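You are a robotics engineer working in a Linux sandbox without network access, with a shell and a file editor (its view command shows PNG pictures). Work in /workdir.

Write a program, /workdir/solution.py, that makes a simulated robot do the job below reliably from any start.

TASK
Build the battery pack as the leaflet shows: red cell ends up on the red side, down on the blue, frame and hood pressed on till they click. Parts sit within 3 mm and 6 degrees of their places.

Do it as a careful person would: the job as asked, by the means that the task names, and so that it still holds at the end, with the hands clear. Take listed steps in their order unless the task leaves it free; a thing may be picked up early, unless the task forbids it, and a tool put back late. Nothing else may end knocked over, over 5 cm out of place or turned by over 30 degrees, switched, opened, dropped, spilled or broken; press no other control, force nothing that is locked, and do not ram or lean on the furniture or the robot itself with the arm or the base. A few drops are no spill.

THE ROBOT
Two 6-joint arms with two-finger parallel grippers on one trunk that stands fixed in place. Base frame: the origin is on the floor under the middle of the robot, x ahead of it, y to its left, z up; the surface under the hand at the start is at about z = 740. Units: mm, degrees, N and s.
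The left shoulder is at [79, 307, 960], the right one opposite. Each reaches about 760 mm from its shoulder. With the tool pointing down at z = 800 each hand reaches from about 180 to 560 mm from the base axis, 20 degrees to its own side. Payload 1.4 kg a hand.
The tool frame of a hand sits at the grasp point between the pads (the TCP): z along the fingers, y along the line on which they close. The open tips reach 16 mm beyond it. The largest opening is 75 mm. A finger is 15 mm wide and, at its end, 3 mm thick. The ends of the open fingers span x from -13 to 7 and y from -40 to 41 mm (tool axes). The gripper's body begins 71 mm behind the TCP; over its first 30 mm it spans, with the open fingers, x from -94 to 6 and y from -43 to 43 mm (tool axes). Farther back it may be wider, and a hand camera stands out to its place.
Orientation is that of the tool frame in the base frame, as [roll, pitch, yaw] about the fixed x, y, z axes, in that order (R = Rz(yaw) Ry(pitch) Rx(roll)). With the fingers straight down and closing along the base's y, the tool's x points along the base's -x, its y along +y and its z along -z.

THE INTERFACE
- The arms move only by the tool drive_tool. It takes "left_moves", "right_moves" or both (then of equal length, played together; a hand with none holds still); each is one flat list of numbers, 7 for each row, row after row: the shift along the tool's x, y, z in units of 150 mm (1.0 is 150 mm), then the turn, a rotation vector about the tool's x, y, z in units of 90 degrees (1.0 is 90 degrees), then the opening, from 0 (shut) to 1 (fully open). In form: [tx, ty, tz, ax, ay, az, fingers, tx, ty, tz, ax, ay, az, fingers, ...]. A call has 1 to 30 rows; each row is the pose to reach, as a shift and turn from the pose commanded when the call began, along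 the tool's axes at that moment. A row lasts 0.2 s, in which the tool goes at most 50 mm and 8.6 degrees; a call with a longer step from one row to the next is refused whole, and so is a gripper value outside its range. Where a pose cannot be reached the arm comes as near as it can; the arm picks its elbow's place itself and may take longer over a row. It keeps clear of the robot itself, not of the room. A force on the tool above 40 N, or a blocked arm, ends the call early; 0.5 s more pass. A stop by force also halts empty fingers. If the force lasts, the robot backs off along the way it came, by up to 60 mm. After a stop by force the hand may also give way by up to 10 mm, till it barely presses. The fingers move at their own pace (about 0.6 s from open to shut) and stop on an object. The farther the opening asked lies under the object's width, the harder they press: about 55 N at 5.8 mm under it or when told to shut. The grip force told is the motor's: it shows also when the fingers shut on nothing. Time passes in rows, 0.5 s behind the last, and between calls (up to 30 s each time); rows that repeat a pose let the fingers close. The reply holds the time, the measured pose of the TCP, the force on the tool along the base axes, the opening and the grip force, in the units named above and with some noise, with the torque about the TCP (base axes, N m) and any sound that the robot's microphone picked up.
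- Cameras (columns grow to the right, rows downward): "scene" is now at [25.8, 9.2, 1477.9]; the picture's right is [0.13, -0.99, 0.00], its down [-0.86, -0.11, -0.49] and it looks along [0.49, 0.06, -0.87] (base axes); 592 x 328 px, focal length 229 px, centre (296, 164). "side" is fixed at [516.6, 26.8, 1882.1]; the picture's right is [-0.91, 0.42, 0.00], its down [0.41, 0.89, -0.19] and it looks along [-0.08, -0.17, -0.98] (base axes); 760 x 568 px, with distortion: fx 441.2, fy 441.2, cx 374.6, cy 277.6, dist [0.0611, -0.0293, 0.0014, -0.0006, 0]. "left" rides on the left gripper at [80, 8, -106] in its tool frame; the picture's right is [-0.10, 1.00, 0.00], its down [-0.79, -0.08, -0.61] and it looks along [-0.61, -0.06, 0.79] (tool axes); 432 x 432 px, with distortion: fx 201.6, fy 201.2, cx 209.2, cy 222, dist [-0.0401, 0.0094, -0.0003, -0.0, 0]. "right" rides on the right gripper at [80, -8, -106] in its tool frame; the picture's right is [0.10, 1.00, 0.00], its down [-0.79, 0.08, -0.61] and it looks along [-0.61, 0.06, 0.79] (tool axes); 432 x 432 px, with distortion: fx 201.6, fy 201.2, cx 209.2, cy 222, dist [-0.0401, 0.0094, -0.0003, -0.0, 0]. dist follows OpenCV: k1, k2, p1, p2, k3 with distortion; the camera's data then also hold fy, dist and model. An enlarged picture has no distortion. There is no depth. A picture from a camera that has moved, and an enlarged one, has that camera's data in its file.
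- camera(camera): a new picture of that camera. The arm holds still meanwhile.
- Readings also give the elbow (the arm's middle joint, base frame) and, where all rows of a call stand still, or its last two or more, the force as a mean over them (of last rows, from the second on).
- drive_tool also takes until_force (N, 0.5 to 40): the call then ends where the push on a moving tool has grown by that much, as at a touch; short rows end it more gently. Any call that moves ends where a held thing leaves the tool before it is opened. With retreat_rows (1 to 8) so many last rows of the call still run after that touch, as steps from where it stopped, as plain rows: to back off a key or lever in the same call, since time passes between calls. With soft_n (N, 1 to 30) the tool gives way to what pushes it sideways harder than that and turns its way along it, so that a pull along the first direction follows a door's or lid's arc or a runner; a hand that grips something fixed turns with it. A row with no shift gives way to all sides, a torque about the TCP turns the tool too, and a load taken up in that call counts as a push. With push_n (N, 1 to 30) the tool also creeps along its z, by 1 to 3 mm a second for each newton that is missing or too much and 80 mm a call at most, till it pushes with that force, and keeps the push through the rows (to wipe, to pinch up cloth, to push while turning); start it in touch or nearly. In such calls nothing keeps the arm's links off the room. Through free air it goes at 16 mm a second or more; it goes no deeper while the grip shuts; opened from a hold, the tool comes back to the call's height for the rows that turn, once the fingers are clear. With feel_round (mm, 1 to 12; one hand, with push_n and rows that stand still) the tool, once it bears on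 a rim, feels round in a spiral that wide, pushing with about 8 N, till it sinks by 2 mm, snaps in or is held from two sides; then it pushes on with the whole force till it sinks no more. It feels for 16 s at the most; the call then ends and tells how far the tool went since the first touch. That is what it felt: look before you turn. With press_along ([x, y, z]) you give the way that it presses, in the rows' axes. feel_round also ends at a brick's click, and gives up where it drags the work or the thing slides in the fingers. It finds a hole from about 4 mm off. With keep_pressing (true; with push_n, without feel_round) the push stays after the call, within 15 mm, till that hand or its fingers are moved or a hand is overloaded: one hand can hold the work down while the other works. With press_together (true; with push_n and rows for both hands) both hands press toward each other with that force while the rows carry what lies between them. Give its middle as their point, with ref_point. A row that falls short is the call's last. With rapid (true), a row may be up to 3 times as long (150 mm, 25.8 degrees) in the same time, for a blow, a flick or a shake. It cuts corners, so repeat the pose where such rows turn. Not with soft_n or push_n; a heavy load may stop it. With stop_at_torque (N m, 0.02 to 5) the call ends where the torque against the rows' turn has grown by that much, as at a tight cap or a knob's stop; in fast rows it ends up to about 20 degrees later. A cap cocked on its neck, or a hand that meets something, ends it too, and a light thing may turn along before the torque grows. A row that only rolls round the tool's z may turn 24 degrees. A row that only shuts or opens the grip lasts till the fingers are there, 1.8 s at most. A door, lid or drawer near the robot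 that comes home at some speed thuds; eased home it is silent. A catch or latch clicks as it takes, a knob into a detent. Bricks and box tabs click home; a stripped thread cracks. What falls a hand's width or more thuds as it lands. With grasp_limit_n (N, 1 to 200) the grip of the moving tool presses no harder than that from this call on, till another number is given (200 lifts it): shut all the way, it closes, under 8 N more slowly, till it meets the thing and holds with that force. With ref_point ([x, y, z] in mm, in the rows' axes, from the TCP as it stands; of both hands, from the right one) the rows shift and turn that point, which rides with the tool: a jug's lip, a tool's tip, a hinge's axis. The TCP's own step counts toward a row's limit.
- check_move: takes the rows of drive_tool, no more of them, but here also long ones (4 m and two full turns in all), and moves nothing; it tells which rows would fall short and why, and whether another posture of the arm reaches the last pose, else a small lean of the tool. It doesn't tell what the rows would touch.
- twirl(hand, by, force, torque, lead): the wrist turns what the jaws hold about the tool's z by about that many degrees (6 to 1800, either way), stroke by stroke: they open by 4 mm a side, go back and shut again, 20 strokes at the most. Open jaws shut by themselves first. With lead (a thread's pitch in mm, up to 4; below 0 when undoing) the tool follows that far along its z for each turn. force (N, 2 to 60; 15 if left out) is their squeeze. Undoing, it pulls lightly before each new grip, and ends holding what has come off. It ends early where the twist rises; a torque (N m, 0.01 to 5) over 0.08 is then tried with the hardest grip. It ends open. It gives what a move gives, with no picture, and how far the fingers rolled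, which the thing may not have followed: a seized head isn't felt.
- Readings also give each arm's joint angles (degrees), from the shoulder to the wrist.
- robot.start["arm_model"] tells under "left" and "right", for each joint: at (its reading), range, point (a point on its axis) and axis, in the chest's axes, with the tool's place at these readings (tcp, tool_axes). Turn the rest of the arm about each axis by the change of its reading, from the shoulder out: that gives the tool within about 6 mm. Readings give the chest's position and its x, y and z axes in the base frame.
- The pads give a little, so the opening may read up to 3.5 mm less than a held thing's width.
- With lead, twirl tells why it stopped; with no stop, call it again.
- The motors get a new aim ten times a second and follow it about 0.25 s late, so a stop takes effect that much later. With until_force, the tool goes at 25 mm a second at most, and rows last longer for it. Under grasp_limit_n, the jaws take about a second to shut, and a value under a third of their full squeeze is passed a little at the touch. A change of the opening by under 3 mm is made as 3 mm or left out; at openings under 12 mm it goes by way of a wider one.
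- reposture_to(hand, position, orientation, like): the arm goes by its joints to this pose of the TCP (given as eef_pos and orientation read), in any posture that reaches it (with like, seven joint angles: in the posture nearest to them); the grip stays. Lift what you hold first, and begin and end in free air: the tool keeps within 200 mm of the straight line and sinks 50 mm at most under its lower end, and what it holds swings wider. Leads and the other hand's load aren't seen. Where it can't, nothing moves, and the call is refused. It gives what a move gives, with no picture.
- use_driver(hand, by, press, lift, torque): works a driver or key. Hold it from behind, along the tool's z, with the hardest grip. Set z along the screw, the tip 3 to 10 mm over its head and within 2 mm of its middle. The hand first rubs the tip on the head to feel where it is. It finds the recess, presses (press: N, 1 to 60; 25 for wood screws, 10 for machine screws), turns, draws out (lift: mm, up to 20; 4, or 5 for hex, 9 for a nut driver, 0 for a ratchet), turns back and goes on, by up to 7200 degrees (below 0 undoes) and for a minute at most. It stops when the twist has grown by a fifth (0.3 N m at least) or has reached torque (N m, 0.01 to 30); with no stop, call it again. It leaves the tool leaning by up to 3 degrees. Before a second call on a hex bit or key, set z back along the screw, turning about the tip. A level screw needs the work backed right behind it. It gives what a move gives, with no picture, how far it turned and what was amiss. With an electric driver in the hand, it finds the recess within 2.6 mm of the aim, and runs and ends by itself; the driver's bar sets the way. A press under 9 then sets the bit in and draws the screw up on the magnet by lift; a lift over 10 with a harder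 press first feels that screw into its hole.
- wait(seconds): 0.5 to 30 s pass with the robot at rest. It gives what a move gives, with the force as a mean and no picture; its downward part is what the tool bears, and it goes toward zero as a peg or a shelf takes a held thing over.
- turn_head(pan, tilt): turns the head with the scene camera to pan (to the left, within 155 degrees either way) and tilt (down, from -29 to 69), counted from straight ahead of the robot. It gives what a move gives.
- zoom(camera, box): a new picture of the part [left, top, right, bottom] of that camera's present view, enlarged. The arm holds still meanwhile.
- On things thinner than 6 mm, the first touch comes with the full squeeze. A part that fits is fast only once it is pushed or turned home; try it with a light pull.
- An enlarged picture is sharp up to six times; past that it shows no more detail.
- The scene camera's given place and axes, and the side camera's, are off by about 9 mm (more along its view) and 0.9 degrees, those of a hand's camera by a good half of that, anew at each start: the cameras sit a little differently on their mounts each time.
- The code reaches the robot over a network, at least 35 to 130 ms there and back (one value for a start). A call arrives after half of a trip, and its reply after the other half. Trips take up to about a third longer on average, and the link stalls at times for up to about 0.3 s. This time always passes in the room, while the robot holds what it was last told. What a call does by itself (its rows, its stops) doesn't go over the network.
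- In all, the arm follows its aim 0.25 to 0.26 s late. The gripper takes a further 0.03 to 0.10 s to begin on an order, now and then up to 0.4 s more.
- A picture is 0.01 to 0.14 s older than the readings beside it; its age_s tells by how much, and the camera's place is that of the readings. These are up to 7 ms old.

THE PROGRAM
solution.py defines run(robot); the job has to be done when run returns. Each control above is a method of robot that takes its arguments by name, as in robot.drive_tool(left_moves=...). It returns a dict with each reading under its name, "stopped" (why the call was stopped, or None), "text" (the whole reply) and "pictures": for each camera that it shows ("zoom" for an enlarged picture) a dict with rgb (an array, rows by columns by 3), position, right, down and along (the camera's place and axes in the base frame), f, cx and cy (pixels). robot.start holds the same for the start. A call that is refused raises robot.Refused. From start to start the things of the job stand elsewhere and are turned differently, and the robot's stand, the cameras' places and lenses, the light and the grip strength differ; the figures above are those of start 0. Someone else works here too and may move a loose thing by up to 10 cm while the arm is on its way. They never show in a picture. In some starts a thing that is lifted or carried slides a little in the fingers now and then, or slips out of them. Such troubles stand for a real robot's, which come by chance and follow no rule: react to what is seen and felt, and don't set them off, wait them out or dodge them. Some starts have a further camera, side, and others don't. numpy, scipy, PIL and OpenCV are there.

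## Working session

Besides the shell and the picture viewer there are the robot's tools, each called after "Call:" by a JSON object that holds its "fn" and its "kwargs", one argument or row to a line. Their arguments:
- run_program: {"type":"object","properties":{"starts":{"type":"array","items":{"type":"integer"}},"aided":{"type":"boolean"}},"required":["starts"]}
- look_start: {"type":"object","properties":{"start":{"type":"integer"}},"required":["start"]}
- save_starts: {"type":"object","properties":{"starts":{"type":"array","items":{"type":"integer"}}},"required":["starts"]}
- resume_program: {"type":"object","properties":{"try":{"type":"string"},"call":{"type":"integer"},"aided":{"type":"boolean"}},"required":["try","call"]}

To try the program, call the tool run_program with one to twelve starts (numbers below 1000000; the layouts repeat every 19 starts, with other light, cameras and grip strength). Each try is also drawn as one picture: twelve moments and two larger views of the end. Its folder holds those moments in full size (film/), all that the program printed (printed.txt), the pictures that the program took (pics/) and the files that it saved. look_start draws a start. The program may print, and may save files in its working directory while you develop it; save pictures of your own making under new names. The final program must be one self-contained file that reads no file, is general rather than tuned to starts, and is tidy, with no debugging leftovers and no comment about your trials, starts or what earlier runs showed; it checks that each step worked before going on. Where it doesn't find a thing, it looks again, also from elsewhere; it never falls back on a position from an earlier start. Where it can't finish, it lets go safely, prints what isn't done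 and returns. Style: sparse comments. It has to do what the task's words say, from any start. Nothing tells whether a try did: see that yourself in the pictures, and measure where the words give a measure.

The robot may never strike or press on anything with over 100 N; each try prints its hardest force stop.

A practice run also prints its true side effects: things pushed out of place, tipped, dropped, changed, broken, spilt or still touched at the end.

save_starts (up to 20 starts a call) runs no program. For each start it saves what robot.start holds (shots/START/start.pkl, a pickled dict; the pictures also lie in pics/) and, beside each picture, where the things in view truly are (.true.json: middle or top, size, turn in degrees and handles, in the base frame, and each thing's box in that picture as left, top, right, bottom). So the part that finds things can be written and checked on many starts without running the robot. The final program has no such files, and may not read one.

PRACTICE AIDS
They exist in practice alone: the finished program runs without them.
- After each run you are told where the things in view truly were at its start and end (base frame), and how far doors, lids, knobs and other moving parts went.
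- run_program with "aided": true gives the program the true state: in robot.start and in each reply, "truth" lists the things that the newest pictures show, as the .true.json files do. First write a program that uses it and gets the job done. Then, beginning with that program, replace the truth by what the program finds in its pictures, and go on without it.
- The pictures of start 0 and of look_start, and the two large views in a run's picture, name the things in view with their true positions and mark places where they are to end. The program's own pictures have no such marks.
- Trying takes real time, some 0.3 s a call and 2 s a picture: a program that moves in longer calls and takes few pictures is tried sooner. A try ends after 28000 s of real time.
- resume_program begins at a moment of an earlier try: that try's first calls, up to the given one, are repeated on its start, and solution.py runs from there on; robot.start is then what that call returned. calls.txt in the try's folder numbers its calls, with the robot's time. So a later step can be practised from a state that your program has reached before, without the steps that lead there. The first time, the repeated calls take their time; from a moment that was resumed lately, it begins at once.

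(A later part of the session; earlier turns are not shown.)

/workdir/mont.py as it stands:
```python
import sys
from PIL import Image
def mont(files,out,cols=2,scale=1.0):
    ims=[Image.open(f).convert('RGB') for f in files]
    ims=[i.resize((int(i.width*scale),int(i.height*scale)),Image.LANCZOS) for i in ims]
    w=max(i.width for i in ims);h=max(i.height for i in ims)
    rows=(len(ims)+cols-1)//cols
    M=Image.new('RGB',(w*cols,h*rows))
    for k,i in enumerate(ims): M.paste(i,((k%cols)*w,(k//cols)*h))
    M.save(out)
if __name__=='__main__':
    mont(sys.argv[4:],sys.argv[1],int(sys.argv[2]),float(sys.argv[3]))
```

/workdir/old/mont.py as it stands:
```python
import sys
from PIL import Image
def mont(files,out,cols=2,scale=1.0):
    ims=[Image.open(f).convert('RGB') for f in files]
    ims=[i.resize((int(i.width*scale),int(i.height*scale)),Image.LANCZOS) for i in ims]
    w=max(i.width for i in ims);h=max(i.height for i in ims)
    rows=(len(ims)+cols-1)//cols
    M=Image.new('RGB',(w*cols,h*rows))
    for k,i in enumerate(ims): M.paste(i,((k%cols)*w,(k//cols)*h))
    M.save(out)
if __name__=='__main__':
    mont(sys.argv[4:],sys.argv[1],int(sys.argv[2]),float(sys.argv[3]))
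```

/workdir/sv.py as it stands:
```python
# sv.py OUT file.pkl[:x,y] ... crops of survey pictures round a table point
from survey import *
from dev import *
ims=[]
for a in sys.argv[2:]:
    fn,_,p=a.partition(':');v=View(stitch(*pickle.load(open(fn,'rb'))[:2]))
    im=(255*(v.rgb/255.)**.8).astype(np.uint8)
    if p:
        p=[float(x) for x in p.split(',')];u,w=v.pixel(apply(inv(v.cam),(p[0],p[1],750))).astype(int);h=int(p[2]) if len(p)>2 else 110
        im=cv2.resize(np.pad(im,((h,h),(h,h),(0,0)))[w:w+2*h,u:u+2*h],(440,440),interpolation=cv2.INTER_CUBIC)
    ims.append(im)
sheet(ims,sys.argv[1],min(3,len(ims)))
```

View /tmp/a.jpg

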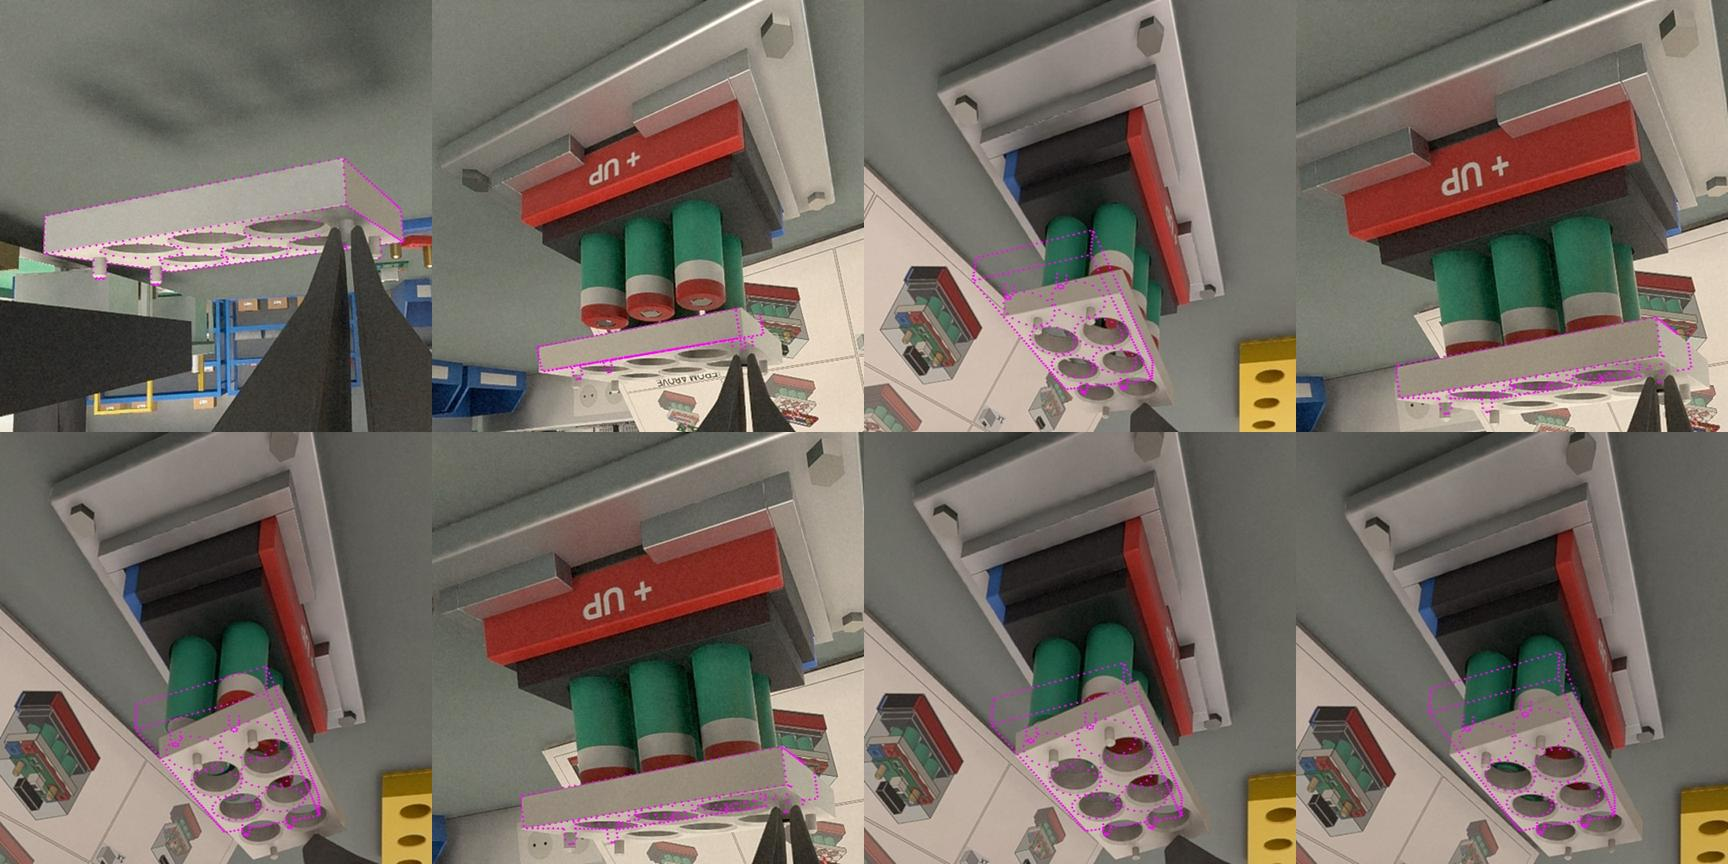

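```bash
cd /workdir; ./lg 038_start70 "TAKE board" | sed -n '14,75p'; echo; ./lg 038_start60 "TAKE hood" | head -70
```

```text
 see 228 r base q 0.73 moved [0.59 -0.67 0.45 0.03 0.13 0.32]
 see 229 r board q 0.71 moved [0.1 0.09 0.06 0.1 0.04 0.22]
 see 230 l base q 0.75 moved [-0.06 0.11 0.33 -0.09 -0.07 0.02]
 see 231 l board q 0.69 moved [-0.29 0.24 -0.35 -0.12 0.61 0.31]
 see 232 r base q 0.73 moved [-0.97 -0.74 -0.93 -0.09 0.32 0. ]
 see 233 r board q 0.71 moved [0.09 -0.05 0.25 0.08 -0.59 -0.15]
 see 234 l base q 0.76 moved [0.1 0.32 0.57 -0.07 -0.05 0.01]
 see 235 l board q 0.70 moved [0.19 -0.24 -0.35 -0.28 0.33 0.08]
 servo [-0.69 0.37 -2.5 ] 0.21
 see 236 r base q 0.73 moved [-0.07 0.44 -0.29 -0.04 0.2 0.08]
 see 237 r board q 0.70 moved [0.17 -0.03 0.34 0.11 -0.89 -0.17]
 see 238 l base q 0.75 moved [0.08 0.25 0.38 -0.04 -0.07 0.03]
 see 239 l board q 0.69 moved [0.09 -0.43 -0.13 -0.23 0.22 0.12]
 servo [-0.29 -0.31 -1.48] 0.50
 sunk -3.43
 see 240 r base q 0.73 moved [-1.33 2.46 0.16 -0.08 0.05 0.25]
 see 241 r board q 0.70 moved [0.52 0.09 0.4 -0.04 -1.68 -0.07]
 see 242 l base q 0.76 moved [0.1 0.61 0.75 0.01 -0.02 0.07]
 see 243 l board q 0.77 moved [-0.08 0.35 0.15 -0.21 0.21 0.06]
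 inserted [0.72 -0.8 -1.15 -0.09 -0.07 -0.38] [-0.2 -0.3 0.1]
 see 244 l base q 0.76 moved [0.15 0.49 0.6 0.01 -0.12 0.03]
 seated 245 board 0.75 [0.88 -1.21 0.02 -0.35 0.01 -0.35]
 handle 246 [0.4, 0.4541672458308838]
 see 247 r hood q 0.46 moved [3.48 0.77 -1.45 -0.94 0.95 -0.29]
TROUBLE no grip reaches the hood [688.8] 
 distrust left [-0.02 -0.01 -0.02 0.04 0.03 0.03 0.3 0.4 -0.09] False
 distrust right [0.04 0.42 -0.93 0.65 0.14 0.07 -1.46 -0.48 0.96] False
 truth 1 []
survey [('holder', [492, 164, 751], 0), ('hood', [331, -310, 773], 89)]
 handle 248 [0.4, 0.3829343802626322]
 see 249 r hood q 0.48 moved [5.37 -3.59 2.05 -1.25 -1.03 0.6 ]
TAKE hood right final q [-2.97 42.81 95.51 49.59 0.08 0.4 ] cost 3.54 [711.6]
 see 250 r hood q 0.58 moved [0.19 0.76 -3.85 0.5 -0.33 -0.64]
 see 251 r hood q 0.55 moved [0.12 1.49 0.22 -0.18 0.03 0.43]
 servo [-0.54 1.18 0.2 ] 0.30
 see 252 r hood q 0.62 moved [0.01 0.03 0.05 -0.21 -0.18 0.26]
 servo [0.84 0.5 0.08] 0.50
 see 253 r hood q 0.59 moved [-0.19 0.58 0.41 0.09 0.04 0.31]
 servo [1.62 0.35 2.13] 0.21
 see 254 r hood q 0.60 moved [0.09 -0.17 0.17 0.04 -0.24 0.29]
 servo [1.12 -0.92 1.74] 0.30
 see 255 r hood q 0.61 moved [-0.07 -0.05 -0.07 0.04 -0.14 0.08]
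 servo [0.24 -0.24 1.21] 0.34
 gripped 43.50 44.00
 see 256 r hood q 0.57 moved [-1.27 -0.34 -5.44 -1.08 1.32 1.07]
INSERT hood q [20.85 40.44 107.19 -50.86 21.55 3.23] [733.0]
 TEXT 737.90 stopped in row 19 (right hand): the held thing left the tool; the commanded pose is now the measured one
TROUBLE the right arm was stopped [737.9] 
 distrust left [-0.01 -0. -0.01 0.02 0.02 0.02 0.17 0.21 -0.06] False
 distrust right [0.03 0.21 -0.78 1.37 0.3 0.01 -0.46 -0.25 0.88] False
 truth 2 []
 truth 3 []
 truth 4 []
survey [('holder', [492, 164, 751], 0)]
TROUBLE the hood is not seen [815.9] 
 distrust left [0. 0. 0. 0. 0. 0. 0. 0. 0.] False
 distrust right [0. 0. 0. 0. 0. 0. 0. 0. 0.] False
 truth 5 []
 truth 6 []
 truth 7 []
survey [('holder', [492, 164, 751], 0)]
TROUBLE the hood is not seen [886.9] 

TAKE hood right final q [-21.18 64.96 49.4 61.58 -0.76 -18.7 ] cost 19.01 [642.4]
 see 245 r hood q 0.62 moved [0.28 -0.97 3.92 0. 0.36 -0.82]
 see 246 r hood q 0.58 moved [1.11 0.08 -0.52 -0.08 -0.53 0.52]
 servo [-3.72 1.28 -2.09] 0.93
 see 247 r hood q 0.64 moved [-0.1 -0.17 -0.4 0.07 -0.2 0.09]
 servo [2.57 -0.49 9.19] 0.88
 see 248 r hood q 0.58 moved [-0.16 -0.09 0.38 0.03 -0.48 0.17]
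 servo [-0.24 0.24 0.76] 0.15
 see 249 r hood q 0.67 moved [0.18 1.28 -1.2 0.19 0.33 -0.34]
 servo [0.2 -0. 2.26] 0.54
 see 250 r hood q 0.66 moved [-0.5 -1.34 -1.21 0.18 -0.1 -0.36]
 servo [-1.94 -2.16 -0.09] 0.38
 see 251 r hood q 0.67 moved [-0.48 0.33 -0.64 -0.03 0.25 -0.34]
 servo [1.6 0.89 -0.22] 0.77
 see 252 r hood q 0.64 moved [0.4 0.49 0.81 -0.24 -0.05 0.02]
 servo [-4.35 2.33 -6.61] 0.76
TROUBLE something is in the way of the right hand [663.2] 
 distrust left [-0.01 -0.01 -0. 0.02 0.03 0.03 0.19 0.29 -0.03] False
 distrust right [0.04 0.04 -0.37 0.8 0.21 -0.03 -0.71 -0.42 0.58] False
 truth 1 []
survey [('holder', [597, 85, 751], 0), ('hood', [480, -486, 773], 89)]
 handle 253 [0.4, 0.1853474614487149]
 see 254 r hood q 0.57 moved [4.04 6.22 0.76 -1.44 -1.68 0.43]
TAKE hood right final q [-20.9 65.52 48.31 62.05 -0.89 -18.72] cost 31.26 [687.9]
 see 255 r hood q 0.62 moved [-2. -2.62 3.3 0.04 1.05 -0.73]
 see 256 r hood q 0.58 moved [0.11 -2.63 -0.28 -0.09 -1.06 0.28]
 servo [-3.03 -0.14 0.77] 0.53
 see 257 r hood q 0.58 moved [-0.54 0.76 0.41 0.28 -0.14 0.4 ]
 servo [1.68 -1.46 -0.61] 0.60
 see 258 r hood q 0.60 moved [0.84 -1.04 0.33 -0.01 -0.75 0.1 ]
 servo [-6.8 1.75 -19.81] 2.21
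TROUBLE something is in the way of the right hand [700.3] 
 distrust left [0. -0. -0. 0. 0.01 0.01 0.07 0.1 -0.01] False
 distrust right [0. 0.29 -0.7 1.05 0.38 -0.22 -0.81 -0.13 0.96] False
 truth 2 []
survey [('holder', [597, 85, 751], 0), ('hood', [479, -485, 773], 89)]
 handle 259 [0.4, 0.18416464465532129]
 see 260 r hood q 0.57 moved [4.38 4.81 1.78 -1.75 -1.78 0.7 ]
TAKE hood right stage q [-21.1 63.99 51.35 60.59 -0.71 -18.92] cost 31.64 [722.7]
 see 261 r hood q 0.62 moved [-2.99 -2.26 2.25 0.11 0.89 -0.77]
 see 262 r hood q 0.61 moved [0.27 -0.15 -0.09 -0.01 -0.33 0.12]
 servo [-0.26 -1.78 -0.35] 0.31
 see 263 r hood q 0.65 moved [-0.67 -0.31 -1.6 0.4 0.37 -0.47]
 servo [-0.34 -1.57 2.94] 0.57
 see 264 r hood q 0.70 moved [-1.45 -0.19 -0.8 0.09 0.12 -0.25]
 servo [1.46 -3.03 3.62] 0.91
 see 265 r hood q 0.68 moved [-0.64 0.37 -0.29 0.05 0.28 -0.21]
 servo [-0.94 0.54 0.35] 0.25
 gripped 43.30 44.00
 see 266 r hood q 0.67 moved [-0.42 -0.48 0.14 0.38 -0.01 -0.33]
 see 267 r hood q 0.57 moved [0.34 -0.14 -0.03 -0.11 -0.3 0.22]
 push 1 moved [0.44 1.01 0. ] clicks 1
 down [0.62 0.29 -0.29 -0.17 0.35 0.13] 43.30
 see 268 r hood q 0.60 moved [1.07 -1.21 0.08 -0.13 0.08 -0.93]
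TAKE hood right final q [4.1 38.02 107.87 47.08 11.08 -39.83] cost 3.25 [769.9]
 see 269 r hood q 0.62 moved [1.1 1.05 -1.74 -0.39 -0.19 -0.55]
 see 270 r hood q 0.59 moved [0.08 -0.31 0.2 0.02 0.01 -0.17]
 servo [1.74 -1.69 2.14] 0.61
 see 271 r hood q 0.58 moved [0.12 -0.39 -0.5 -0.01 -0.08 -0.12]
 servo [-3.64 -1.01 0.76] 0.43
 see 272 r hood q 0.60 moved [-0.17 0.18 -0.16 0.07 -0. -0.03]
 servo [-0.83 -0.5 1.36] 0.29
 see 273 r hood q 0.57 moved [-0.42 0.03 -0.37 0.15 -0.04 -0.44]
 servo [0.44 -0.47 0.55] 0.41
 see 274 r hood q 0.58 moved [-0.59 -0.49 0.01 0.02 -0.01 0. ]
 servo [0.84 -0.62 -0.4 ] 0.40
 gripped 43.50 44.00
 see 275 r hood q 0.59 moved [-0.2 0.3 -0.37 -0.23 -0.02 0.16]
INSERT hood q [20.92 32.38 108.68 -33.57 20.32 6.59] [789.4]
WATCH [-179.47 259.21 255.63 1. ] [-25.43 39.57 60.53 42.91 22.98 19.86]
```

```bash
cd /workdir; cat vis.py
```

```text
from kin import *  #dev


class Shape:
    """Boxes and upright rods, with the edges and colours that a picture shows of them."""

    def __init__(self):
        self.points, self.tangents, self.boxes, self.rods, self.paints = [], [], [], [], []

    def paint(self, colour, weight, points, normals=(0, 0, 1)):
        points = np.array(points, float)
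        self.paints.append((colour, weight, points, np.broadcast_to(normals, points.shape)))

    def line(self, a, b, gap=2.5):
        a, b = np.array(a, float), np.array(b, float)
        n = max(1, int(norm(b - a) / gap + .37))
        self.points += list(a + np.outer((np.arange(n) + .5) / n, b - a))
        self.tangents += [(b - a) / norm(b - a)] * n

    def rect(self, x0, x1, y0, y1, z, gap=2.5):
        corners = [(x0, y0, z), (x1, y0, z), (x1, y1, z), (x0, y1, z)]
        for i in range(4):
            self.line(corners[i - 1], corners[i], gap)

    def ring(self, x, y, z, r, n=24):
        for a in np.arange(n) * 2 * np.pi / n:
            self.points.append(np.array([x + r * np.cos(a), y + r * np.sin(a), z]))
            self.tangents.append(np.array([-np.sin(a), np.cos(a), 0]))

    def box(self, x0, x1, y0, y1, z0, z1, edges='tbv', gap=2.5):
        """edges: those of the top (t), of the bottom (b) and the vertical ones (v)."""
        self.boxes.append(np.array([[min(x0, x1), min(y0, y1), z0], [max(x0, x1), max(y0, y1), z1]], float))
        if 't' in edges:
            self.rect(x0, x1, y0, y1, z1, gap)
        if 'b' in edges:
            self.rect(x0, x1, y0, y1, z0, gap)
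        if 'v' in edges:
            for x, y, _ in grid((x0, x1), (y0, y1), 0):
                self.line((x, y, z0), (x, y, z1), gap * .7)

    def rod(self, x, y, r, z0, z1):
        self.rods.append((x, y, r, z0, z1))

    def joined(self, other, at):
        """This shape with another one standing at that point."""
        s = Shape()
        s.points, s.tangents = self.points + [p + at for p in other.points], self.tangents + other.tangents
        s.boxes += self.boxes + [box + at for box in other.boxes]
        s.rods = self.rods + [tuple(np.add(rod, (at[0], at[1], 0, at[2], at[2]))) for rod in other.rods]
        return s

    def above(self, z):
        """The boxes and rods that reach over this height."""
        s = Shape()
        s.boxes, s.rods = [box for box in self.boxes if box[1, 2] > z], self.rods
        return s

    def edges(self, eye):
        points, tangents = list(self.points), list(self.tangents)
        for x, y, r, z0, z1 in self.rods:
            d = eye[:2] - (x, y)
            middle, half = np.arctan2(d[1], d[0]), np.arccos(min(1, r / norm(d)))
            n = int((z1 - z0) / 1.7 + .37)
            for a in (middle - half, middle + half):
                points += [(x + r * np.cos(a), y + r * np.sin(a), z0 + (z1 - z0) * (k + .5) / n) for k in range(n)]
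                tangents += [(0, 0, 1.)] * n
        return np.array(points), np.array(tangents)

    def hides(self, eye, P, grow=-.25):
        d = P - eye
        d = np.where(np.abs(d) < 1e-9, 1e-9, d)
        end = 1 - (.8 + 2 * max(grow, 0)) / norm(d)
        out = np.zeros(len(P), bool)
        for lo, hi in self.boxes:
            a, b = (lo - grow - eye) / d, (hi + grow - eye) / d
            out |= np.maximum(np.minimum(a, b).max(1), 0) < np.minimum(np.maximum(a, b).min(1), end)
        A = (d[:, :2] ** 2).sum(1)
        for x, y, r, z0, z1 in self.rods:
            e = eye[:2] - (x, y)
            B = d[:, :2] @ e
            s = np.sqrt(np.maximum(B * B - A * (e @ e - (r + grow) ** 2), 0))
            a, b = (z0 - grow - eye[2]) / d[:, 2], (z1 + grow - eye[2]) / d[:, 2]
            enter = np.maximum(np.maximum((-B - s) / A, np.minimum(a, b)), 0)
            out |= enter < np.minimum(np.minimum((s - B) / A, np.maximum(a, b)), end)
        return out

    def distance(self, P):
        gaps = [np.maximum(lo - P, P - hi) for lo, hi in self.boxes]
        gaps += [np.stack([norm(P[..., :2] - (x, y)) - r, np.maximum(z0 - P[..., 2], P[..., 2] - z1)], -1)
                 for x, y, r, z0, z1 in self.rods]
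        return np.min([norm(np.maximum(d, 0)) + np.minimum(d.max(-1), 0) for d in gaps], 0)

    def bounds(self):
        corners = self.boxes + [np.array([[x - r, y - r, z0], [x + r, y + r, z1]]) for x, y, r, z0, z1 in self.rods]
        return np.min(corners, (0, 1)), np.max(corners, (0, 1))

    def corners(self):
        return grid(*np.transpose(self.bounds()))


def ramp(x, lo, hi):
    return np.clip((x - lo) / (hi - lo), 0, 1).astype(np.float32)


def camera_pose(picture):
    u, _, v = np.linalg.svd(np.array([picture['right'], picture['down'], picture['along']]).T)
    return pose(u @ v, picture['position'])


class View:
    def __init__(self, picture):
        self.rgb, self.f, self.centre = picture['rgb'], picture['f'], np.array([picture['cx'], picture['cy']]) - .5
        self.cam = camera_pose(picture)
        self.size = np.array(self.rgb.shape[1::-1])
        self.img = cv2.GaussianBlur(self.rgb.astype(np.float32), (0, 0), .9)
        self.gx = cv2.Sobel(self.img, cv2.CV_32F, 1, 0, scale=.125)
        self.gy = cv2.Sobel(self.img, cv2.CV_32F, 0, 1, scale=.125)
        self.level = cv2.GaussianBlur(self.img.mean(2), (0, 0), 2) + 25
        self.edge_maps = []

    def colours(self, bench):
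        """How much each pixel looks like each colour, given the colour of the bench top."""
        r, g, b = np.moveaxis(self.img / bench.astype(np.float32) + .08, 2, 0)
        s = (r + g + b) / 3
        grey = ramp((np.maximum(np.maximum(r, g), b) - np.minimum(np.minimum(r, g), b)) / s, .42, .28)
        tint = (b - r) / s
        return dict(red=ramp((r - 1.25 * np.maximum(g, b)) / s, .15, .5),
                    blue=ramp((b - np.maximum(r, g)) / s, .22, .5),
                    green=ramp((g - r) / s, .12, .3) * ramp((g - b) / s, -.1, 0),
                    yellow=ramp((g - b) / s, .3, .55) * ramp((r - g) / s, 0, .15),
                    white=ramp(s, 1.35, 1.7) * grey, black=ramp(s, .75, .6) * grey,
                    clear=ramp(tint, .05, .13) * ramp(tint, .55, .4) * ramp((b - g) / s, -.01, .04),
                    bench=ramp(np.hypot(r - g, b - g) / s, .13, .08) * ramp(s, .55, .65) * ramp(s, 1.6, 1.45))

    def pixel(self, X):
        return X[..., :2] / np.maximum(X[..., 2:], 1) * self.f + self.centre

    def inside(self, uv, rim=3):
        return ((uv > rim) & (uv < self.size - 1 - rim)).all(-1)

    @staticmethod
    def sample(img, uv):
        uv = uv.astype(np.float32)
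        return cv2.remap(img, uv[..., 0], uv[..., 1], cv2.INTER_LINEAR, borderMode=cv2.BORDER_REPLICATE)

    @staticmethod
    def strength(across, along, level):
        w = np.maximum(across - 1.5 * along - .6, 0) / level
        return w * w / (w * w + .045 ** 2)

    def peaks(self, uv, n, reach):
        """Offsets and strengths of the edges that cross each normal."""
        s = np.arange(-reach - 1, reach + 2.)
        t = n[:, ::-1] * (-1, 1)
        at = uv[:, None] + s[None, :, None] * n[:, None]
        gx = sum(self.sample(self.gx, at + k * t[:, None]) for k in (-1.5, 0, 1.5)) / 3
        gy = sum(self.sample(self.gy, at + k * t[:, None]) for k in (-1.5, 0, 1.5)) / 3
        across, along = (norm(gx * d[:, None, :1] + gy * d[:, None, 1:]) for d in (n, t))
        a, b, c = across[:, :-2], across[:, 1:-1], across[:, 2:]
        top = (b > a) & (b >= c) & self.inside(at[:, 1:-1])
        return (s[1:-1] + top * .5 * (a - c) / np.minimum(a - 2 * b + c, -1e-6),
                top * self.strength(across, along, self.sample(self.level, at))[:, 1:-1])

    def edge_map(self, k):
        """Nearness of edges whose normal points the k-th of eight ways."""
        for a in np.arange(len(self.edge_maps), 8) * np.pi / 8:
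            c, s = np.float32(np.cos(a)), np.float32(np.sin(a))
            w = self.strength(norm(self.gx * c + self.gy * s), norm(self.gy * c - self.gx * s), self.level)
            w = cv2.GaussianBlur(cv2.dilate(w, np.ones((3, 3))), (0, 0), 1.2)
            self.edge_maps.append(w - .5 * cv2.GaussianBlur(w, (0, 0), 7))
        return self.edge_maps[k]


def painted(view, maps, shape, poses):
    """How well the colours in the picture agree with the shape at each of these poses (camera frame)."""
    total = np.zeros(len(poses))
    for colour, weight, P, N in shape.paints:
        turned = poses[:, :3, :3].transpose(0, 2, 1)
        X = P @ turned + poses[:, None, :3, 3]
        uv = view.pixel(X)
        u, v = np.moveaxis(np.clip(np.round(uv), 0, view.size - 1).astype(int), 2, 0)
        seen = (((N @ turned) * X).sum(2) < -.15 * norm(X)) & view.inside(uv, 0)
        total += weight * ((maps[colour][v, u] * seen).sum(1) + .2) / (seen.sum(1) + .5)
    return total


def visible(view, shape, T, others=()):
    """Edge points of the shape at T (camera frame) that nothing hides, with their pixels and normals."""
    eye = inv(T)[:3, 3]
    P, tangents = shape.edges(eye)
    X = apply(T, P)
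    uv = view.pixel(X)
    t = view.pixel(X + .1 * tangents @ T[:3, :3].T) - uv
    ok = (X[:, 2] > 20) & view.inside(uv) & (norm(t) * X[:, 2] > .025 * view.f) & ~shape.hides(eye, P)
    for other, at in others:
        ok[ok] = ~other.hides(inv(at)[:3, 3], apply(inv(at), X[ok]), .4)
    return P[ok], uv[ok], (t[ok] / norm(t[ok])[:, None])[:, ::-1] * (-1, 1)


def match(offsets, strengths, guess, sigma):
    k = strengths * np.exp(-.5 * ((offsets - guess[:, None]) / sigma) ** 2)
    total = k.sum(1) + 1e-9
    return (k * offsets).sum(1) / total, total / (total + .15)


def refine(view, shape, T, spread, others=(), reach=(8, 4, 3), prior=None):
    """Fit a pose to the picture's edges; spread is how far (mm, degrees) it may lie from the prior.

    Gives the pose, the share of the edges that were found, and the information matrix of the fit.
    """
    prior = T if prior is None else prior
    stiff = np.diag(1 / np.square(spread))
    for r in reach:
        P, uv, n = visible(view, shape, T, others)
        if len(P) < 12:
            return T, 0., stiff
        offsets, strengths = view.peaks(uv, n, r)
        X = apply(T, P)
        slope = np.c_[n, -(n * X[:, :2]).sum(1) / X[:, 2]] * view.f / X[:, 2:] @ T[:3, :3]
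        J, x, x0 = np.c_[slope, np.cross(P, slope) * DEG], np.zeros(6), untwist(inv(T) @ prior)
        for sigma in np.geomspace(r * .55, max(.8, r * .2), 6):
            target, weight = match(offsets, strengths, J @ x, sigma)
            weighted = J.T * weight / (4 * sigma ** 2)
            information = weighted @ J + stiff
            x = np.linalg.solve(information, weighted @ target + stiff @ x0)
        T = T @ twist(x)
    return T, float(match(offsets, strengths, J @ x, 1.)[1].mean()), information


def slide(view, shape, poses, span, others=()):
    """Of these poses, each slid across the picture by up to span pixels, the one whose edges agree best."""
    span = int(np.clip(span, 3, 150))
    pad = span + 1
    maps = [np.pad(view.edge_map(k), pad) for k in range(8)]
    g = np.arange(-span, span + 1) / span
    bias = 1 - .1 * (g[:, None] ** 2 + g ** 2)
    best = (0, poses[0])
    for T in poses:
        P, uv, n = visible(view, shape, T, others)
        if len(P) < 12:
            continue
        ways = np.round(np.arctan2(n[:, 1], n[:, 0]) / np.pi * 8).astype(int) % 8
        total = bias * sum(maps[k][v:v + 2 * span + 1, u:u + 2 * span + 1]
                           for (u, v), k in zip(np.round(uv).astype(int) + 1, ways)) / (len(P) + 20)
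        v, u = np.unravel_index(total.argmax(), total.shape)
        if total[v, u] > best[0]:
            step = np.array([u - span, v - span, 0]) * apply(T, P)[:, 2].mean() / view.f
            best = (total[v, u], shift(*step) @ T)
    return best[1]
```

```bash
cd /workdir; V="offset\|LAG\|  chi" ./lg 038_start60 "TAKE hood" | head -52 | grep -v see; python3 sv.py /tmp/b.jpg runs/038_start70/survey2.pkl:513,-306,130 runs/038_start70/survey1.pkl:331,-307,130; ls runs/038_start70/s | tail -50 | head -12; ls runs/038_start70/film
```

```text
TAKE hood right final q [-21.18 64.96 49.4 61.58 -0.76 -18.7 ] cost 19.01 [642.4]
 mv r dq [3.02 49.45 -75.07 36.78 -1.41 -19.55] err [0.15 -0.1 0.13 -0.39 -0.02 -0.04] lag [-0.02 -0.79 0.12 -0.23 -0.36 -0.19]
 mv r dq [0. 2.75 0.07 -2.35 0.29 0.18] err [-0. -0.66 0.79 -1.11 0.05 0.23] lag [-0.01 1.4 -1.37 0.6 0.18 0.16]
 servo [-3.72 1.28 -2.09] 0.93
 mv r dq [0. 0. 0.85 0. -0.02 -0.24] err [-0.09 0.65 0.56 -0.41 0.03 0. ] lag [0.08 0.29 -0.35 0.38 0.18 -0.22]
 servo [2.57 -0.49 9.19] 0.88
 mv r dq [0. -1.28 0.31 0. -0.17 -0.1 ] err [-0.02 0.34 -0.6 0.25 -0.02 -0.09] lag [0.1 -1.2 0.64 -0.28 -0.35 -0.12]
 servo [-0.24 0.24 0.76] 0.15
 mv r dq [-0.03 0.77 3.31 -4.08 -0.09 0.09] err [0.07 0.49 -0.3 0.33 0.04 -0.06] lag [0.04 0.45 0.52 -0.51 -0.4 0.39]
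 servo [0.2 -0. 2.26] 0.54
 mv r dq [-0.24 -3.61 6.57 -3.4 0.04 0.05] err [0. 0.46 -1.02 0.73 -0.19 0.22] lag [-0.18 -1.42 1.33 -1.01 -0.25 0.15]
 servo [-1.94 -2.16 -0.09] 0.38
 mv r dq [0. 0. 0.2 0. 0.83 -0.07] err [-0.12 -0.61 1.03 -0.34 0.06 -0.06] lag [-0.06 -0.49 -0.41 0.14 0.16 -0.13]
 servo [1.6 0.89 -0.22] 0.77
 mv r dq [0. 0. -0.2 0. -0.51 -0.25] err [0.1 -0.15 -1.1 0.2 0.13 -0.01] lag [-0.16 -0.34 0.28 -0.39 -0.52 -0.17]
 servo [-4.35 2.33 -6.61] 0.76
TROUBLE something is in the way of the right hand [663.2] 
 mv r dq [0.25 2.79 -5.5 2.72 0.02 0.24] err [-0.06 -0.65 1.03 -0.96 -0.15 -0.04] lag [0.15 1.45 -1.52 1.06 -0.3 0.35]
 mv r dq [-0. -0.87 -5.13 5.99 -0. -0. ] err [0.01 -0.38 -0.75 0.42 -0.09 0.04] lag [0.08 -0.73 0.27 -0.32 -0.21 0.27]
 mv r dq [-64.07 -76.09 43.05 4.13 0.77 18.36] err [0.13 -0.5 -0.46 -0.22 0.13 0.15] lag [-0.31 -0.6 0.77 -0.27 0.06 0.15]
 distrust left [-0.01 -0.01 -0. 0.02 0.03 0.03 0.19 0.29 -0.03] False
 distrust right [0.04 0.04 -0.37 0.8 0.21 -0.03 -0.71 -0.42 0.58] False
 truth 1 []
survey [('holder', [597, 85, 751], 0), ('hood', [480, -486, 773], 89)]
 mv r dq [61.19 27.18 32.42 -37.96 0.41 1.07] err [-0.23 0.06 0.33 -0.15 0.33 0.22] lag [0.32 0.74 0.12 -0.27 -0.18 0.04]
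 handle 253 [0.4, 0.1853474614487149]
TAKE hood right final q [-20.9 65.52 48.31 62.05 -0.89 -18.72] cost 31.26 [687.9]
 mv r dq [3.3 50.29 -76.94 36.69 -1.97 -19.75] err [0.12 -0.17 0.16 -0.27 0.05 0.12] lag [0.04 0.95 -0.64 0.38 -0.48 -0.29]
 mv r dq [-0.14 4.12 -2.8 -0.54 0.29 -0.12] err [-0.19 -0.36 0.61 -1.08 -0.13 -0.1 ] lag [-0.03 1.19 -1.14 0.7 0.19 -0.1 ]
 servo [-3.03 -0.14 0.77] 0.53
 mv r dq [0. -0.55 0.99 0. 0.32 -0.24] err [0.05 -0.12 0.02 0.46 -0.23 -0.04] lag [-0.07 -0.84 0.33 -0.4 0.33 -0.14]
 servo [1.68 -1.46 -0.61] 0.60
 mv r dq [0. 0. -0.47 0. 0.28 0.17] err [-0.05 -1.26 -1.67 0.74 -0.06 0.08] lag [-0.03 0.42 0.96 -0.68 0.32 0.11]
 servo [-6.8 1.75 -19.81] 2.21
TROUBLE something is in the way of the right hand [700.3] 
 mv r dq [0.03 -5.12 2.07 3.05 0. 0.03] err [-0.03 0.06 0.46 0.19 0.08 -0.06] lag [-0.02 -0.97 -0.11 -0. 0.17 0.14]
 mv r dq [-64.21 -73.79 46.03 -1.58 0.33 18.6 ] err [0.09 -0.46 -0.23 0.18 0.11 -0.1 ] lag [-0.25 -0.45 0.57 -0.24 0.15 0.29]
 distrust left [0. -0. -0. 0. 0.01 0.01 0.07 0.1 -0.01] False
 distrust right [0. 0.29 -0.7 1.05 0.38 -0.22 -0.81 -0.13 0.96] False
255_hood.jpg
256_hood.jpg
257_wide.jpg
258_wide.jpg
259_wide.jpg
260_wide.jpg
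261_wide.jpg
262_wide.jpg
263_wide.jpg
264_wide.jpg
265_wide.jpg
266_wide.jpg
00_0s.png
01_665s.png
02_912s.png
03_1046s.png
04_1186s.png
05_1257s.png
06_1333s.png
07_1403s.png
08_1468s.png
09_1531s.png
10_1539s.png
11_1601s.png
```

View /tmp/b.jpg

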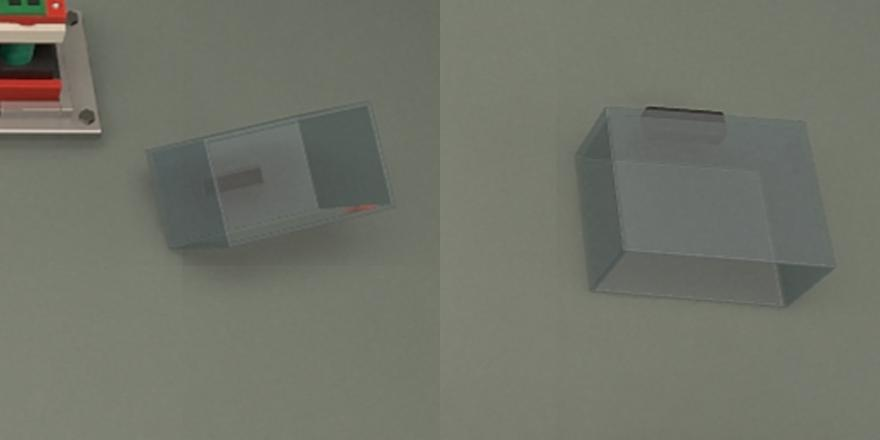

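```bash
cd /workdir; V="offset\|LAG\|  chi" ./lg 038_start66 "TAKE hood" | grep -v "see\|distrust\|truth" | head -64; echo; ./lg 038_start67 "TAKE plus left" | grep -v "see .* base" | head -75
```

```text
TAKE hood right stage q [26.66 71.7 50.65 10.54 26. 22.34] cost 17.69 [652.8]
 mv r dq [6.27 24.03 7.55 -63.26 26.15 21.51] err [0.01 -0.18 0.26 0.32 0.03 0.04] lag [0.23 0.9 -0.16 -0.4 0.34 0.17]
 mv r dq [0.03 1.67 2.07 -4.18 -0.28 -0.27] err [0.06 -0.06 -0.54 0.41 -0.19 0.12] lag [0.15 0.84 0.56 -0.59 -0.15 -0.33]
 servo [-1.17 -2. -3.25] 0.40
 mv r dq [0. 0. 0.34 0. 0.43 0.06] err [0.07 0.42 -0.38 0.45 0.17 0.11] lag [0.07 0.37 0.57 -0.37 0.2 0.09]
 servo [0.94 0.45 2.33] 0.75
 mv r dq [-0.06 1.82 1.49 -4.12 -0.3 -0.36] err [-0.14 -0.19 0.27 0.15 0.12 0. ] lag [-0.05 0.98 0.18 -0.45 -0.41 -0.25]
 servo [1. -0.07 -1.04] 0.46
 mv r dq [-0.54 2.44 -5.04 2.85 -0.64 -0.18] err [-0.06 -0.39 0.78 -0.26 -0.2 -0.15] lag [-0.09 1.24 -1.05 0.72 -0.12 -0.09]
 servo [1.93 -0.2 0.4 ] 0.30
 mv r dq [0. 0.39 -0.67 0. 0.34 -0.02] err [0.08 -0.05 0.59 -0.39 0.13 -0.08] lag [-0.17 1.01 -1.1 0.49 0.18 0.01]
 servo [0.91 0.52 2.88] 0.86
 mv r dq [0. -0.24 -0.03 0. 0.01 0.12] err [-0.09 0.35 -0.67 0.58 -0.01 -0.06] lag [-0.04 -0.71 0.43 -0.48 0.18 0.23]
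 servo [0.61 0.69 1.88] 1.01
 mv r dq [0. 0. -0.16 0. -0.12 -0.02] err [0.06 -0.31 -1.22 0.7 0.03 0.17] lag [-0.1 -0.15 0.29 -0.61 -0.29 0.06]
 servo [-0.94 -2.44 -8.95] 2.01
TROUBLE something is in the way of the right hand [672.3] 
 mv r dq [0.4 -1.9 3.93 -1.89 0.3 0.3 ] err [-0.03 0.67 0.13 0.11 -0.23 0.01] lag [0.26 -1.13 0.24 -0.46 0.51 0.19]
 mv r dq [-0. -3.28 -0.51 3.79 -0. -0. ] err [0.09 0.82 -0.26 0.06 -0.05 0.03] lag [0.15 -1.28 -0.3 0.48 0.33 0.16]
 mv r dq [-112.18 -78.7 27.81 63.21 -27.1 -22.6 ] err [0.1 -0.11 0.57 0.41 -0.02 -0.05] lag [-0.23 -0.36 -0.2 0.13 -0.27 -0.15]
survey [('holder', [474, 404, 751], 0), ('hood', [736, -62, 773], 90)]
 mv r dq [105.52 53.94 -38.55 2.05 1.42 1.16] err [0.22 -0.11 0.38 0.14 0.24 0.58] lag [0.01 1.09 -0.94 0.28 0.03 -0.37]
 handle 252 [0.6091143606263935, 0.4]
TAKE hood right stage q [26.96 72.93 48.01 12.01 25.64 21.99] cost 24.05 [704.5]
 mv r dq [6.76 24.23 6.97 -63.06 25.94 20.79] err [0.11 0.1 0.8 -0.04 -0.01 -0.21] lag [0.06 0.92 -0.6 -0.31 0.22 0.24]
 mv r dq [-0.64 0.63 3.04 -5.01 -0.64 -0.29] err [0.2 0.64 -0.81 0.18 0.25 -0.06] lag [-0.36 0.34 0.77 -0.51 -0.53 -0.12]
 servo [0.6 -4.8 1.79] 0.44
 mv r dq [0. 0. 0.09 0. 1.51 0.02] err [-0.13 -0.03 0.21 -0.24 -0.46 -0.06] lag [-0.09 0.37 -0.01 0.23 0.67 -0.08]
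 servo [-0.31 0.19 2.34] 1.02
 mv r dq [-0.29 1.67 1.23 -3.06 -1.17 0.09] err [0.01 -0.06 0.64 -0.19 0.14 0.03] lag [-0.23 0.85 -0.5 -0.2 -0.5 0.06]
 servo [1.74 1.22 2.96] 0.48
 mv r dq [0. 0. -0.4 0. -0.11 -0.04] err [-0.03 0.26 -0.87 0.18 0.04 0.04] lag [-0.19 0.55 0.2 -0.15 -0.44 0.06]
 servo [-3.12 -0.73 -2.47] 0.37
 mv r dq [0. 0. 0.65 -0. -0.27 -0.11] err [-0.07 0.02 -0.34 -0.07 -0.27 0.06] lag [-0.12 0.53 0.29 0.1 -0.15 -0.23]
 servo [-1.76 -1.21 0.08] 0.47
 mv r dq [-0.27 1.24 -2.39 0.93 0.21 -0.45] err [0.01 -0.22 0.43 0.11 0.19 0.28] lag [-0.24 1.03 -0.84 0.26 0.15 -0.49]
 servo [1.83 0.55 0.68] 0.39
 mv r dq [0. 0.33 -0.63 0. 0.03 -0.3 ] err [-0.03 -0.15 0.84 -0.98 -0.04 -0.04] lag [-0.19 1.03 -1.38 0.99 0.16 -0.26]
 servo [0.28 0.62 0.63] 0.81
 gripped 43.60 44.00
 mv r dq [0. -4.61 -1.39 6. 0. 0. ] err [-0.05 0.59 0.12 -0.6 -0.12 -0.2 ] lag [-0.11 -1.02 -0.91 0.94 -0.06 -0.05]
 mv r dq [30.13 -34.06 61.45 -27.18 -27.67 -23.35] err [0.08 0.12 -0.34 0.29 0.44 0.19] lag [0.06 0.8 -0.45 -0.62 -0.15 -0.1 ]
 mv r dq [0.19 5.71 1.37 -7.03 0.44 0.39] err [0.03 -0.11 -0.25 -1.3 -0.19 0.09] lag [0.09 0.99 0.3 0.88 0.35 -0.06]
 mv r dq [-0.03 1.97 0.35 -0.66 0.19 -0.09] err [-0.03 -0.5 -0.25 -2.7 -0.31 0.03] lag [0.14 1.42 0.38 2.68 0.53 -0.32]
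 push 1 moved [1.83 0.3 1.07] clicks 0
 down [17.15 -1.13 -13.22 -0.15 -3.89 -0.31] 43.60
 mv r dq [-0.04 -0.99 2.01 -1.02 -0.03 -0.03] err [0.03 0.45 -0.29 0.65 -0.07 -0.02] lag [-0.03 -0.88 0.42 -0.67 -0.13 0.03]
 mv r dq [0. -5.01 -0.54 5.55 0. -0. ] err [-0.06 0.49 -0.22 -0.17 -0.05 -0.03] lag [0.03 -0.92 -0.47 0.51 -0.08 0.03]
TAKE hood left final q [-46.19 36.93 111.99 38.31 -21.89 71.2 ] cost 3.26 [756.1]
 mv r dq [-141.43 -45.13 -35.32 95.39 1.72 1.78] err [-0.14 0.06 -0.2 -0.2 0.24 -0.23] lag [-0.09 -0.49 -0.49 0.54 -0.02 0.23]
 mv l dq [-132.15 41.48 28.76 -27.54 -21.8 69.93] err [-0.38 0.41 -0.32 0.03 -0.14 -0.34] lag [0.16 0.11 0.99 -0.91 -0.31 0.6 ]
 mv l dq [-2.28 2.8 1.61 -5.1 0.54 0.59] err [0.31 -1.48 -0.33 2.36 -2.55 0.17] lag [-0.41 1.88 1.09 -3.25 2.81 0.2 ]
 servo [-6.01 -8.66 -16.32] 2.93
 mv l dq [0. 0.92 0.51 -2.54 4. 0.2 ] err [0.01 -0.98 -0.33 2.43 -3.98 0.62] lag [-0.11 1.38 1.1 -3.32 4.24 -0.25]
 servo [-5.86 -8.05 -16.28] 3.31
 mv l dq [0. 0.87 0.69 -2.91 3.72 -0.68] err [-0.3 -1.01 -0.35 2.51 -3.98 0.4 ] lag [0.19 1.4 1.11 -3.4 4.24 -0.81]
 servo [-5.77 -8.01 -16.48] 3.52
TROUBLE something is in the way of the left hand [786.5] 
 mv l dq [-0. -4.48 -2.44 6.92 0. -0. ] err [0.25 0.25 0.22 0.07 -0.49 -0.08] lag [-0.08 -1. -0.14 0.2 0.75 -0.33]
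 mv l dq [134.76 -38.13 -28.62 22.54 25.47 -71.2 ] err [0.07 -0.43 0.57 -0.17 0.05 -0.24] lag [0.1 -0.31 -0.49 0.43 0.21 -0.17]
survey [('holder', [474, 404, 751], 0), ('hood', [384, 172, 773], 89)]
 mv l dq [-98.94 5.69 55.29 -37.92 6.31 28.65] err [0.25 0.33 0.56 -0.84 0.14 0.12] lag [-0.36 0.07 0.21 -0.05 0.11 0.25]
 handle 270 [0.8655169934611365, 0.015595581015695477]
TAKE hood left final q [-41.96 30.82 115.23 35.5 -7.82 79.85] cost 3.77 [815.2]

TAKE plus left final q [5.88 44.38 111.85 -36.31 41.8 20.96] cost 7.68 [261.9]
 see 99 l plus q 0.80 moved [1.02 -3.38 -1.58 2.61 2.23 0. ]
 see 100 l plus q 0.74 moved [-1.28 1.79 0.71 0.82 0.19 -0. ]
 servo [-0.65 0.79 0.31] 0.20
 see 101 l plus q 0.75 moved [-0.21 2.56 -0.19 0.88 0.28 -0. ]
 servo [-0.2 -0.1 -0.77] 0.43
 gripped 19.70 21
 see 102 l plus q 0.80 moved [-1.75 0.82 0.27 1.04 1.66 0. ]
INSERT plus q [-31.59 66.73 57.29 -13.74 -1.65 -1.58] [293.6]
 see 104 l plus q 0.76 moved [-0.18 -0.28 -0.33 -1.02 -0.66 0. ]
 see 106 l plus q 0.74 moved [-0.09 -0.16 -0.07 -0.55 -0.49 -0. ]
 servo [1.49 0.32 1.03] 0.40
 see 108 l plus q 0.73 moved [-0.79 0.32 -0.08 0.2 0.62 0. ]
 servo [1.26 0.39 -1.02] 0.61
 see 110 l plus q 0.69 moved [0.37 0.05 0.31 0.24 1.13 -0. ]
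 servo [0.64 2.08 -1.29] 0.25
 see 112 l plus q 0.71 moved [0.35 -0.1 0.09 0.08 0.4 0. ]
 servo [0.35 -0.1 -0. ] 0.52
 sunk -0.84
 push 1 moved [-0.4 -0.56 0.35] clicks 0
 push 2.50 moved [-0.61 -1.22 -1.1 ] clicks 0
 see 114 l plus q 0.73 moved [-5.3 0.74 -1.14 0.23 0.91 0. ]
 inserted [1.37 0.58 10.93 0.13 -0.18 0.06] [-3.6 2.7 1.9]
 see 116 l plus q 0.73 moved [0.75 -0.64 0.31 -0.41 0.38 0.01]
 see 118 l plus q 0.78 moved [-1.39 0.48 0.07 0.77 1.99 -0. ]
 servo [-1.48 -0.73 0.34] 0.56
 see 120 l plus q 0.67 moved [-3.13 -0.02 -1.15 -0.24 0.23 -0. ]
 servo [1.67 -0. 1.96] 1.17
 see 122 l plus q 0.74 moved [-4.04 1.42 -0.37 1.45 2.02 0. ]
 servo [1.54 -1.98 2.12] 1.76
 see 124 l plus q 0.74 moved [-3.6 0.37 -0.57 0.3 0.94 0. ]
 servo [1.56 -2.31 1.96] 1.52
 see 126 l plus q 0.69 moved [2.65 -1.13 1.07 -0.76 -0.13 -0. ]
 servo [-0.23 1.86 -0.38] 0.65
 see 128 l plus q 0.68 moved [-1.94 0.34 -0.96 0.15 -0.26 -0. ]
 servo [1.59 -0.16 1.91] 0.19
 see 130 l plus q 0.71 moved [-2.52 0.73 -0.28 0.62 1.21 0. ]
 servo [0.41 -1.56 -0. ] 0.84
 sunk -1.40
 push 1 moved [0.16 -0.63 0.44] clicks 0
 push 2.50 moved [-0.32 -1.04 0.35] clicks 0
 see 132 l plus q 0.75 moved [2.63 -1.05 0.96 -1.01 -0.21 -0. ]
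 inserted [5.89 -3.18 11.97 -1.07 -2.13 -0.16] [0.2 0.2 1.2]
 see 134 l plus q 0.70 moved [3.26 -0.4 1.22 -0.25 -0.94 0. ]
 see 136 l plus q 0.68 moved [0.6 0.4 0.24 0.64 0.58 -0. ]
 servo [-1.09 0.2 -2.1 ] 0.64
 see 138 l plus q 0.70 moved [2.47 -0.62 0.57 -0.36 0.12 -0. ]
 servo [0.21 1.03 -0. ] 0.68
 sunk -0.15
 push 1 moved [0.42 0.52 0.05] clicks 0
 push 2.50 moved [-0.06 -1.17 0.31] clicks 0
 see 140 l plus q 0.75 moved [0.48 -0.28 -0.13 -0.43 0.08 0. ]
 inserted [6.53 -1.52 12.88 -0.7 -2.74 -0.06] [-0.3 -0.3 1.5]
 see 142 l plus q 0.77 moved [-0.27 0.51 0.4 0.79 1.78 -0. ]
 see 144 l plus q 0.70 moved [0.8 -0.55 -0.13 -0.56 -1.46 0. ]
 servo [-2.4 1.37 -4.39] 1.22
 see 146 l plus q 0.70 moved [0.13 0.01 -0.14 -0.08 -0.87 -0. ]
 servo [0.13 0.81 -0.32] 0.89
 sunk -1.50
 push 1 moved [0.3 0.66 0.32] clicks 0
 push 2.50 moved [0.29 -0.09 -0.03] clicks 0
 see 148 l plus q 0.78 moved [0.72 -0.21 0.11 -0.4 -0.51 0. ]
 inserted [6.47 -0.84 12.91 -0.41 -2.12 -0.07] [-0.6 0.6 0.4]
 see 150 l plus q 0.78 moved [-0.17 0.42 0.32 0.67 1.61 -0. ]
 see 152 l plus q 0.71 moved [0.1 -0.26 -0.24 -0.23 -0.65 -0. ]
 servo [-0.91 1.54 -3.8 ] 0.66
 see 154 l plus q 0.73 moved [-1.64 0.71 0.13 0.87 2.9 0. ]
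 servo [0.81 -1.18 -0. ] 1.13
 see 156 l plus q 0.76 moved [-2.63 0.3 -0.95 0.18 0.12 0. ]
 servo [-0.01 -1.1 -0.01] 1.16
 see 158 l plus q 0.71 moved [1.6 -0.84 0.47 -0.93 -2.17 -0. ]
 servo [0.03 1.68 -0.01] 0.84
 see 160 l plus q 0.74 moved [0.3 0.39 0.52 0.56 1.04 0. ]
 servo [0.14 -1.02 0.4 ] 0.36
 sunk -1.56
```

```bash
cd /workdir; ./lg 038_start66 "cost 24.05" | sed -n '14,32p'; cd runs/038_start67/s; python3 ../../../mont.py /tmp/a.jpg 4 0.9 $(ls | grep -E '^0?(104|110|112|114|118|124|132|140)')
```

```text
 servo [1.83 0.55 0.68] 0.39
 see 261 r hood q 0.57 moved [4.28 -0.29 -0.41 -0.01 -3.25 0.02]
 servo [0.28 0.62 0.63] 0.81
 gripped 43.60 44.00
 see 262 r hood q 0.58 moved [10.61 -0.71 -0.39 0.22 -4.92 -0.06]
 see 263 r hood q 0.53 moved [0.62 1.71 -0.49 1.24 -0.19 -0.6 ]
 push 1 moved [1.83 0.3 1.07] clicks 0
 down [17.15 -1.13 -13.22 -0.15 -3.89 -0.31] 43.60
 see 264 r hood q 0.60 moved [6.77 0.42 -12.54 1.29 -0.49 -0.93]
TAKE hood left final q [-46.19 36.93 111.99 38.31 -21.89 71.2 ] cost 3.26 [756.1]
 see 265 l hood q 0.35 moved [-3.32 -5.92 12.33 -2.83 0.83 -0.53]
 see 266 l hood q 0.74 moved [-2.96 -5.98 17.99 -2.89 0.83 0.88]
 see 267 l hood q 0.73 moved [-2.57 -0.14 1.94 -0.15 0.66 0.84]
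 servo [-6.01 -8.66 -16.32] 2.93
 see 268 l hood q 0.73 moved [-1.35 0.1 -0.7 0.09 0.49 0.73]
 servo [-5.86 -8.05 -16.28] 3.31
 see 269 l hood q 0.73 moved [-0.92 -0.07 0.89 -0.11 0.24 0.56]
 servo [-5.77 -8.01 -16.48] 3.52
TROUBLE something is in the way of the left hand [786.5] 
```

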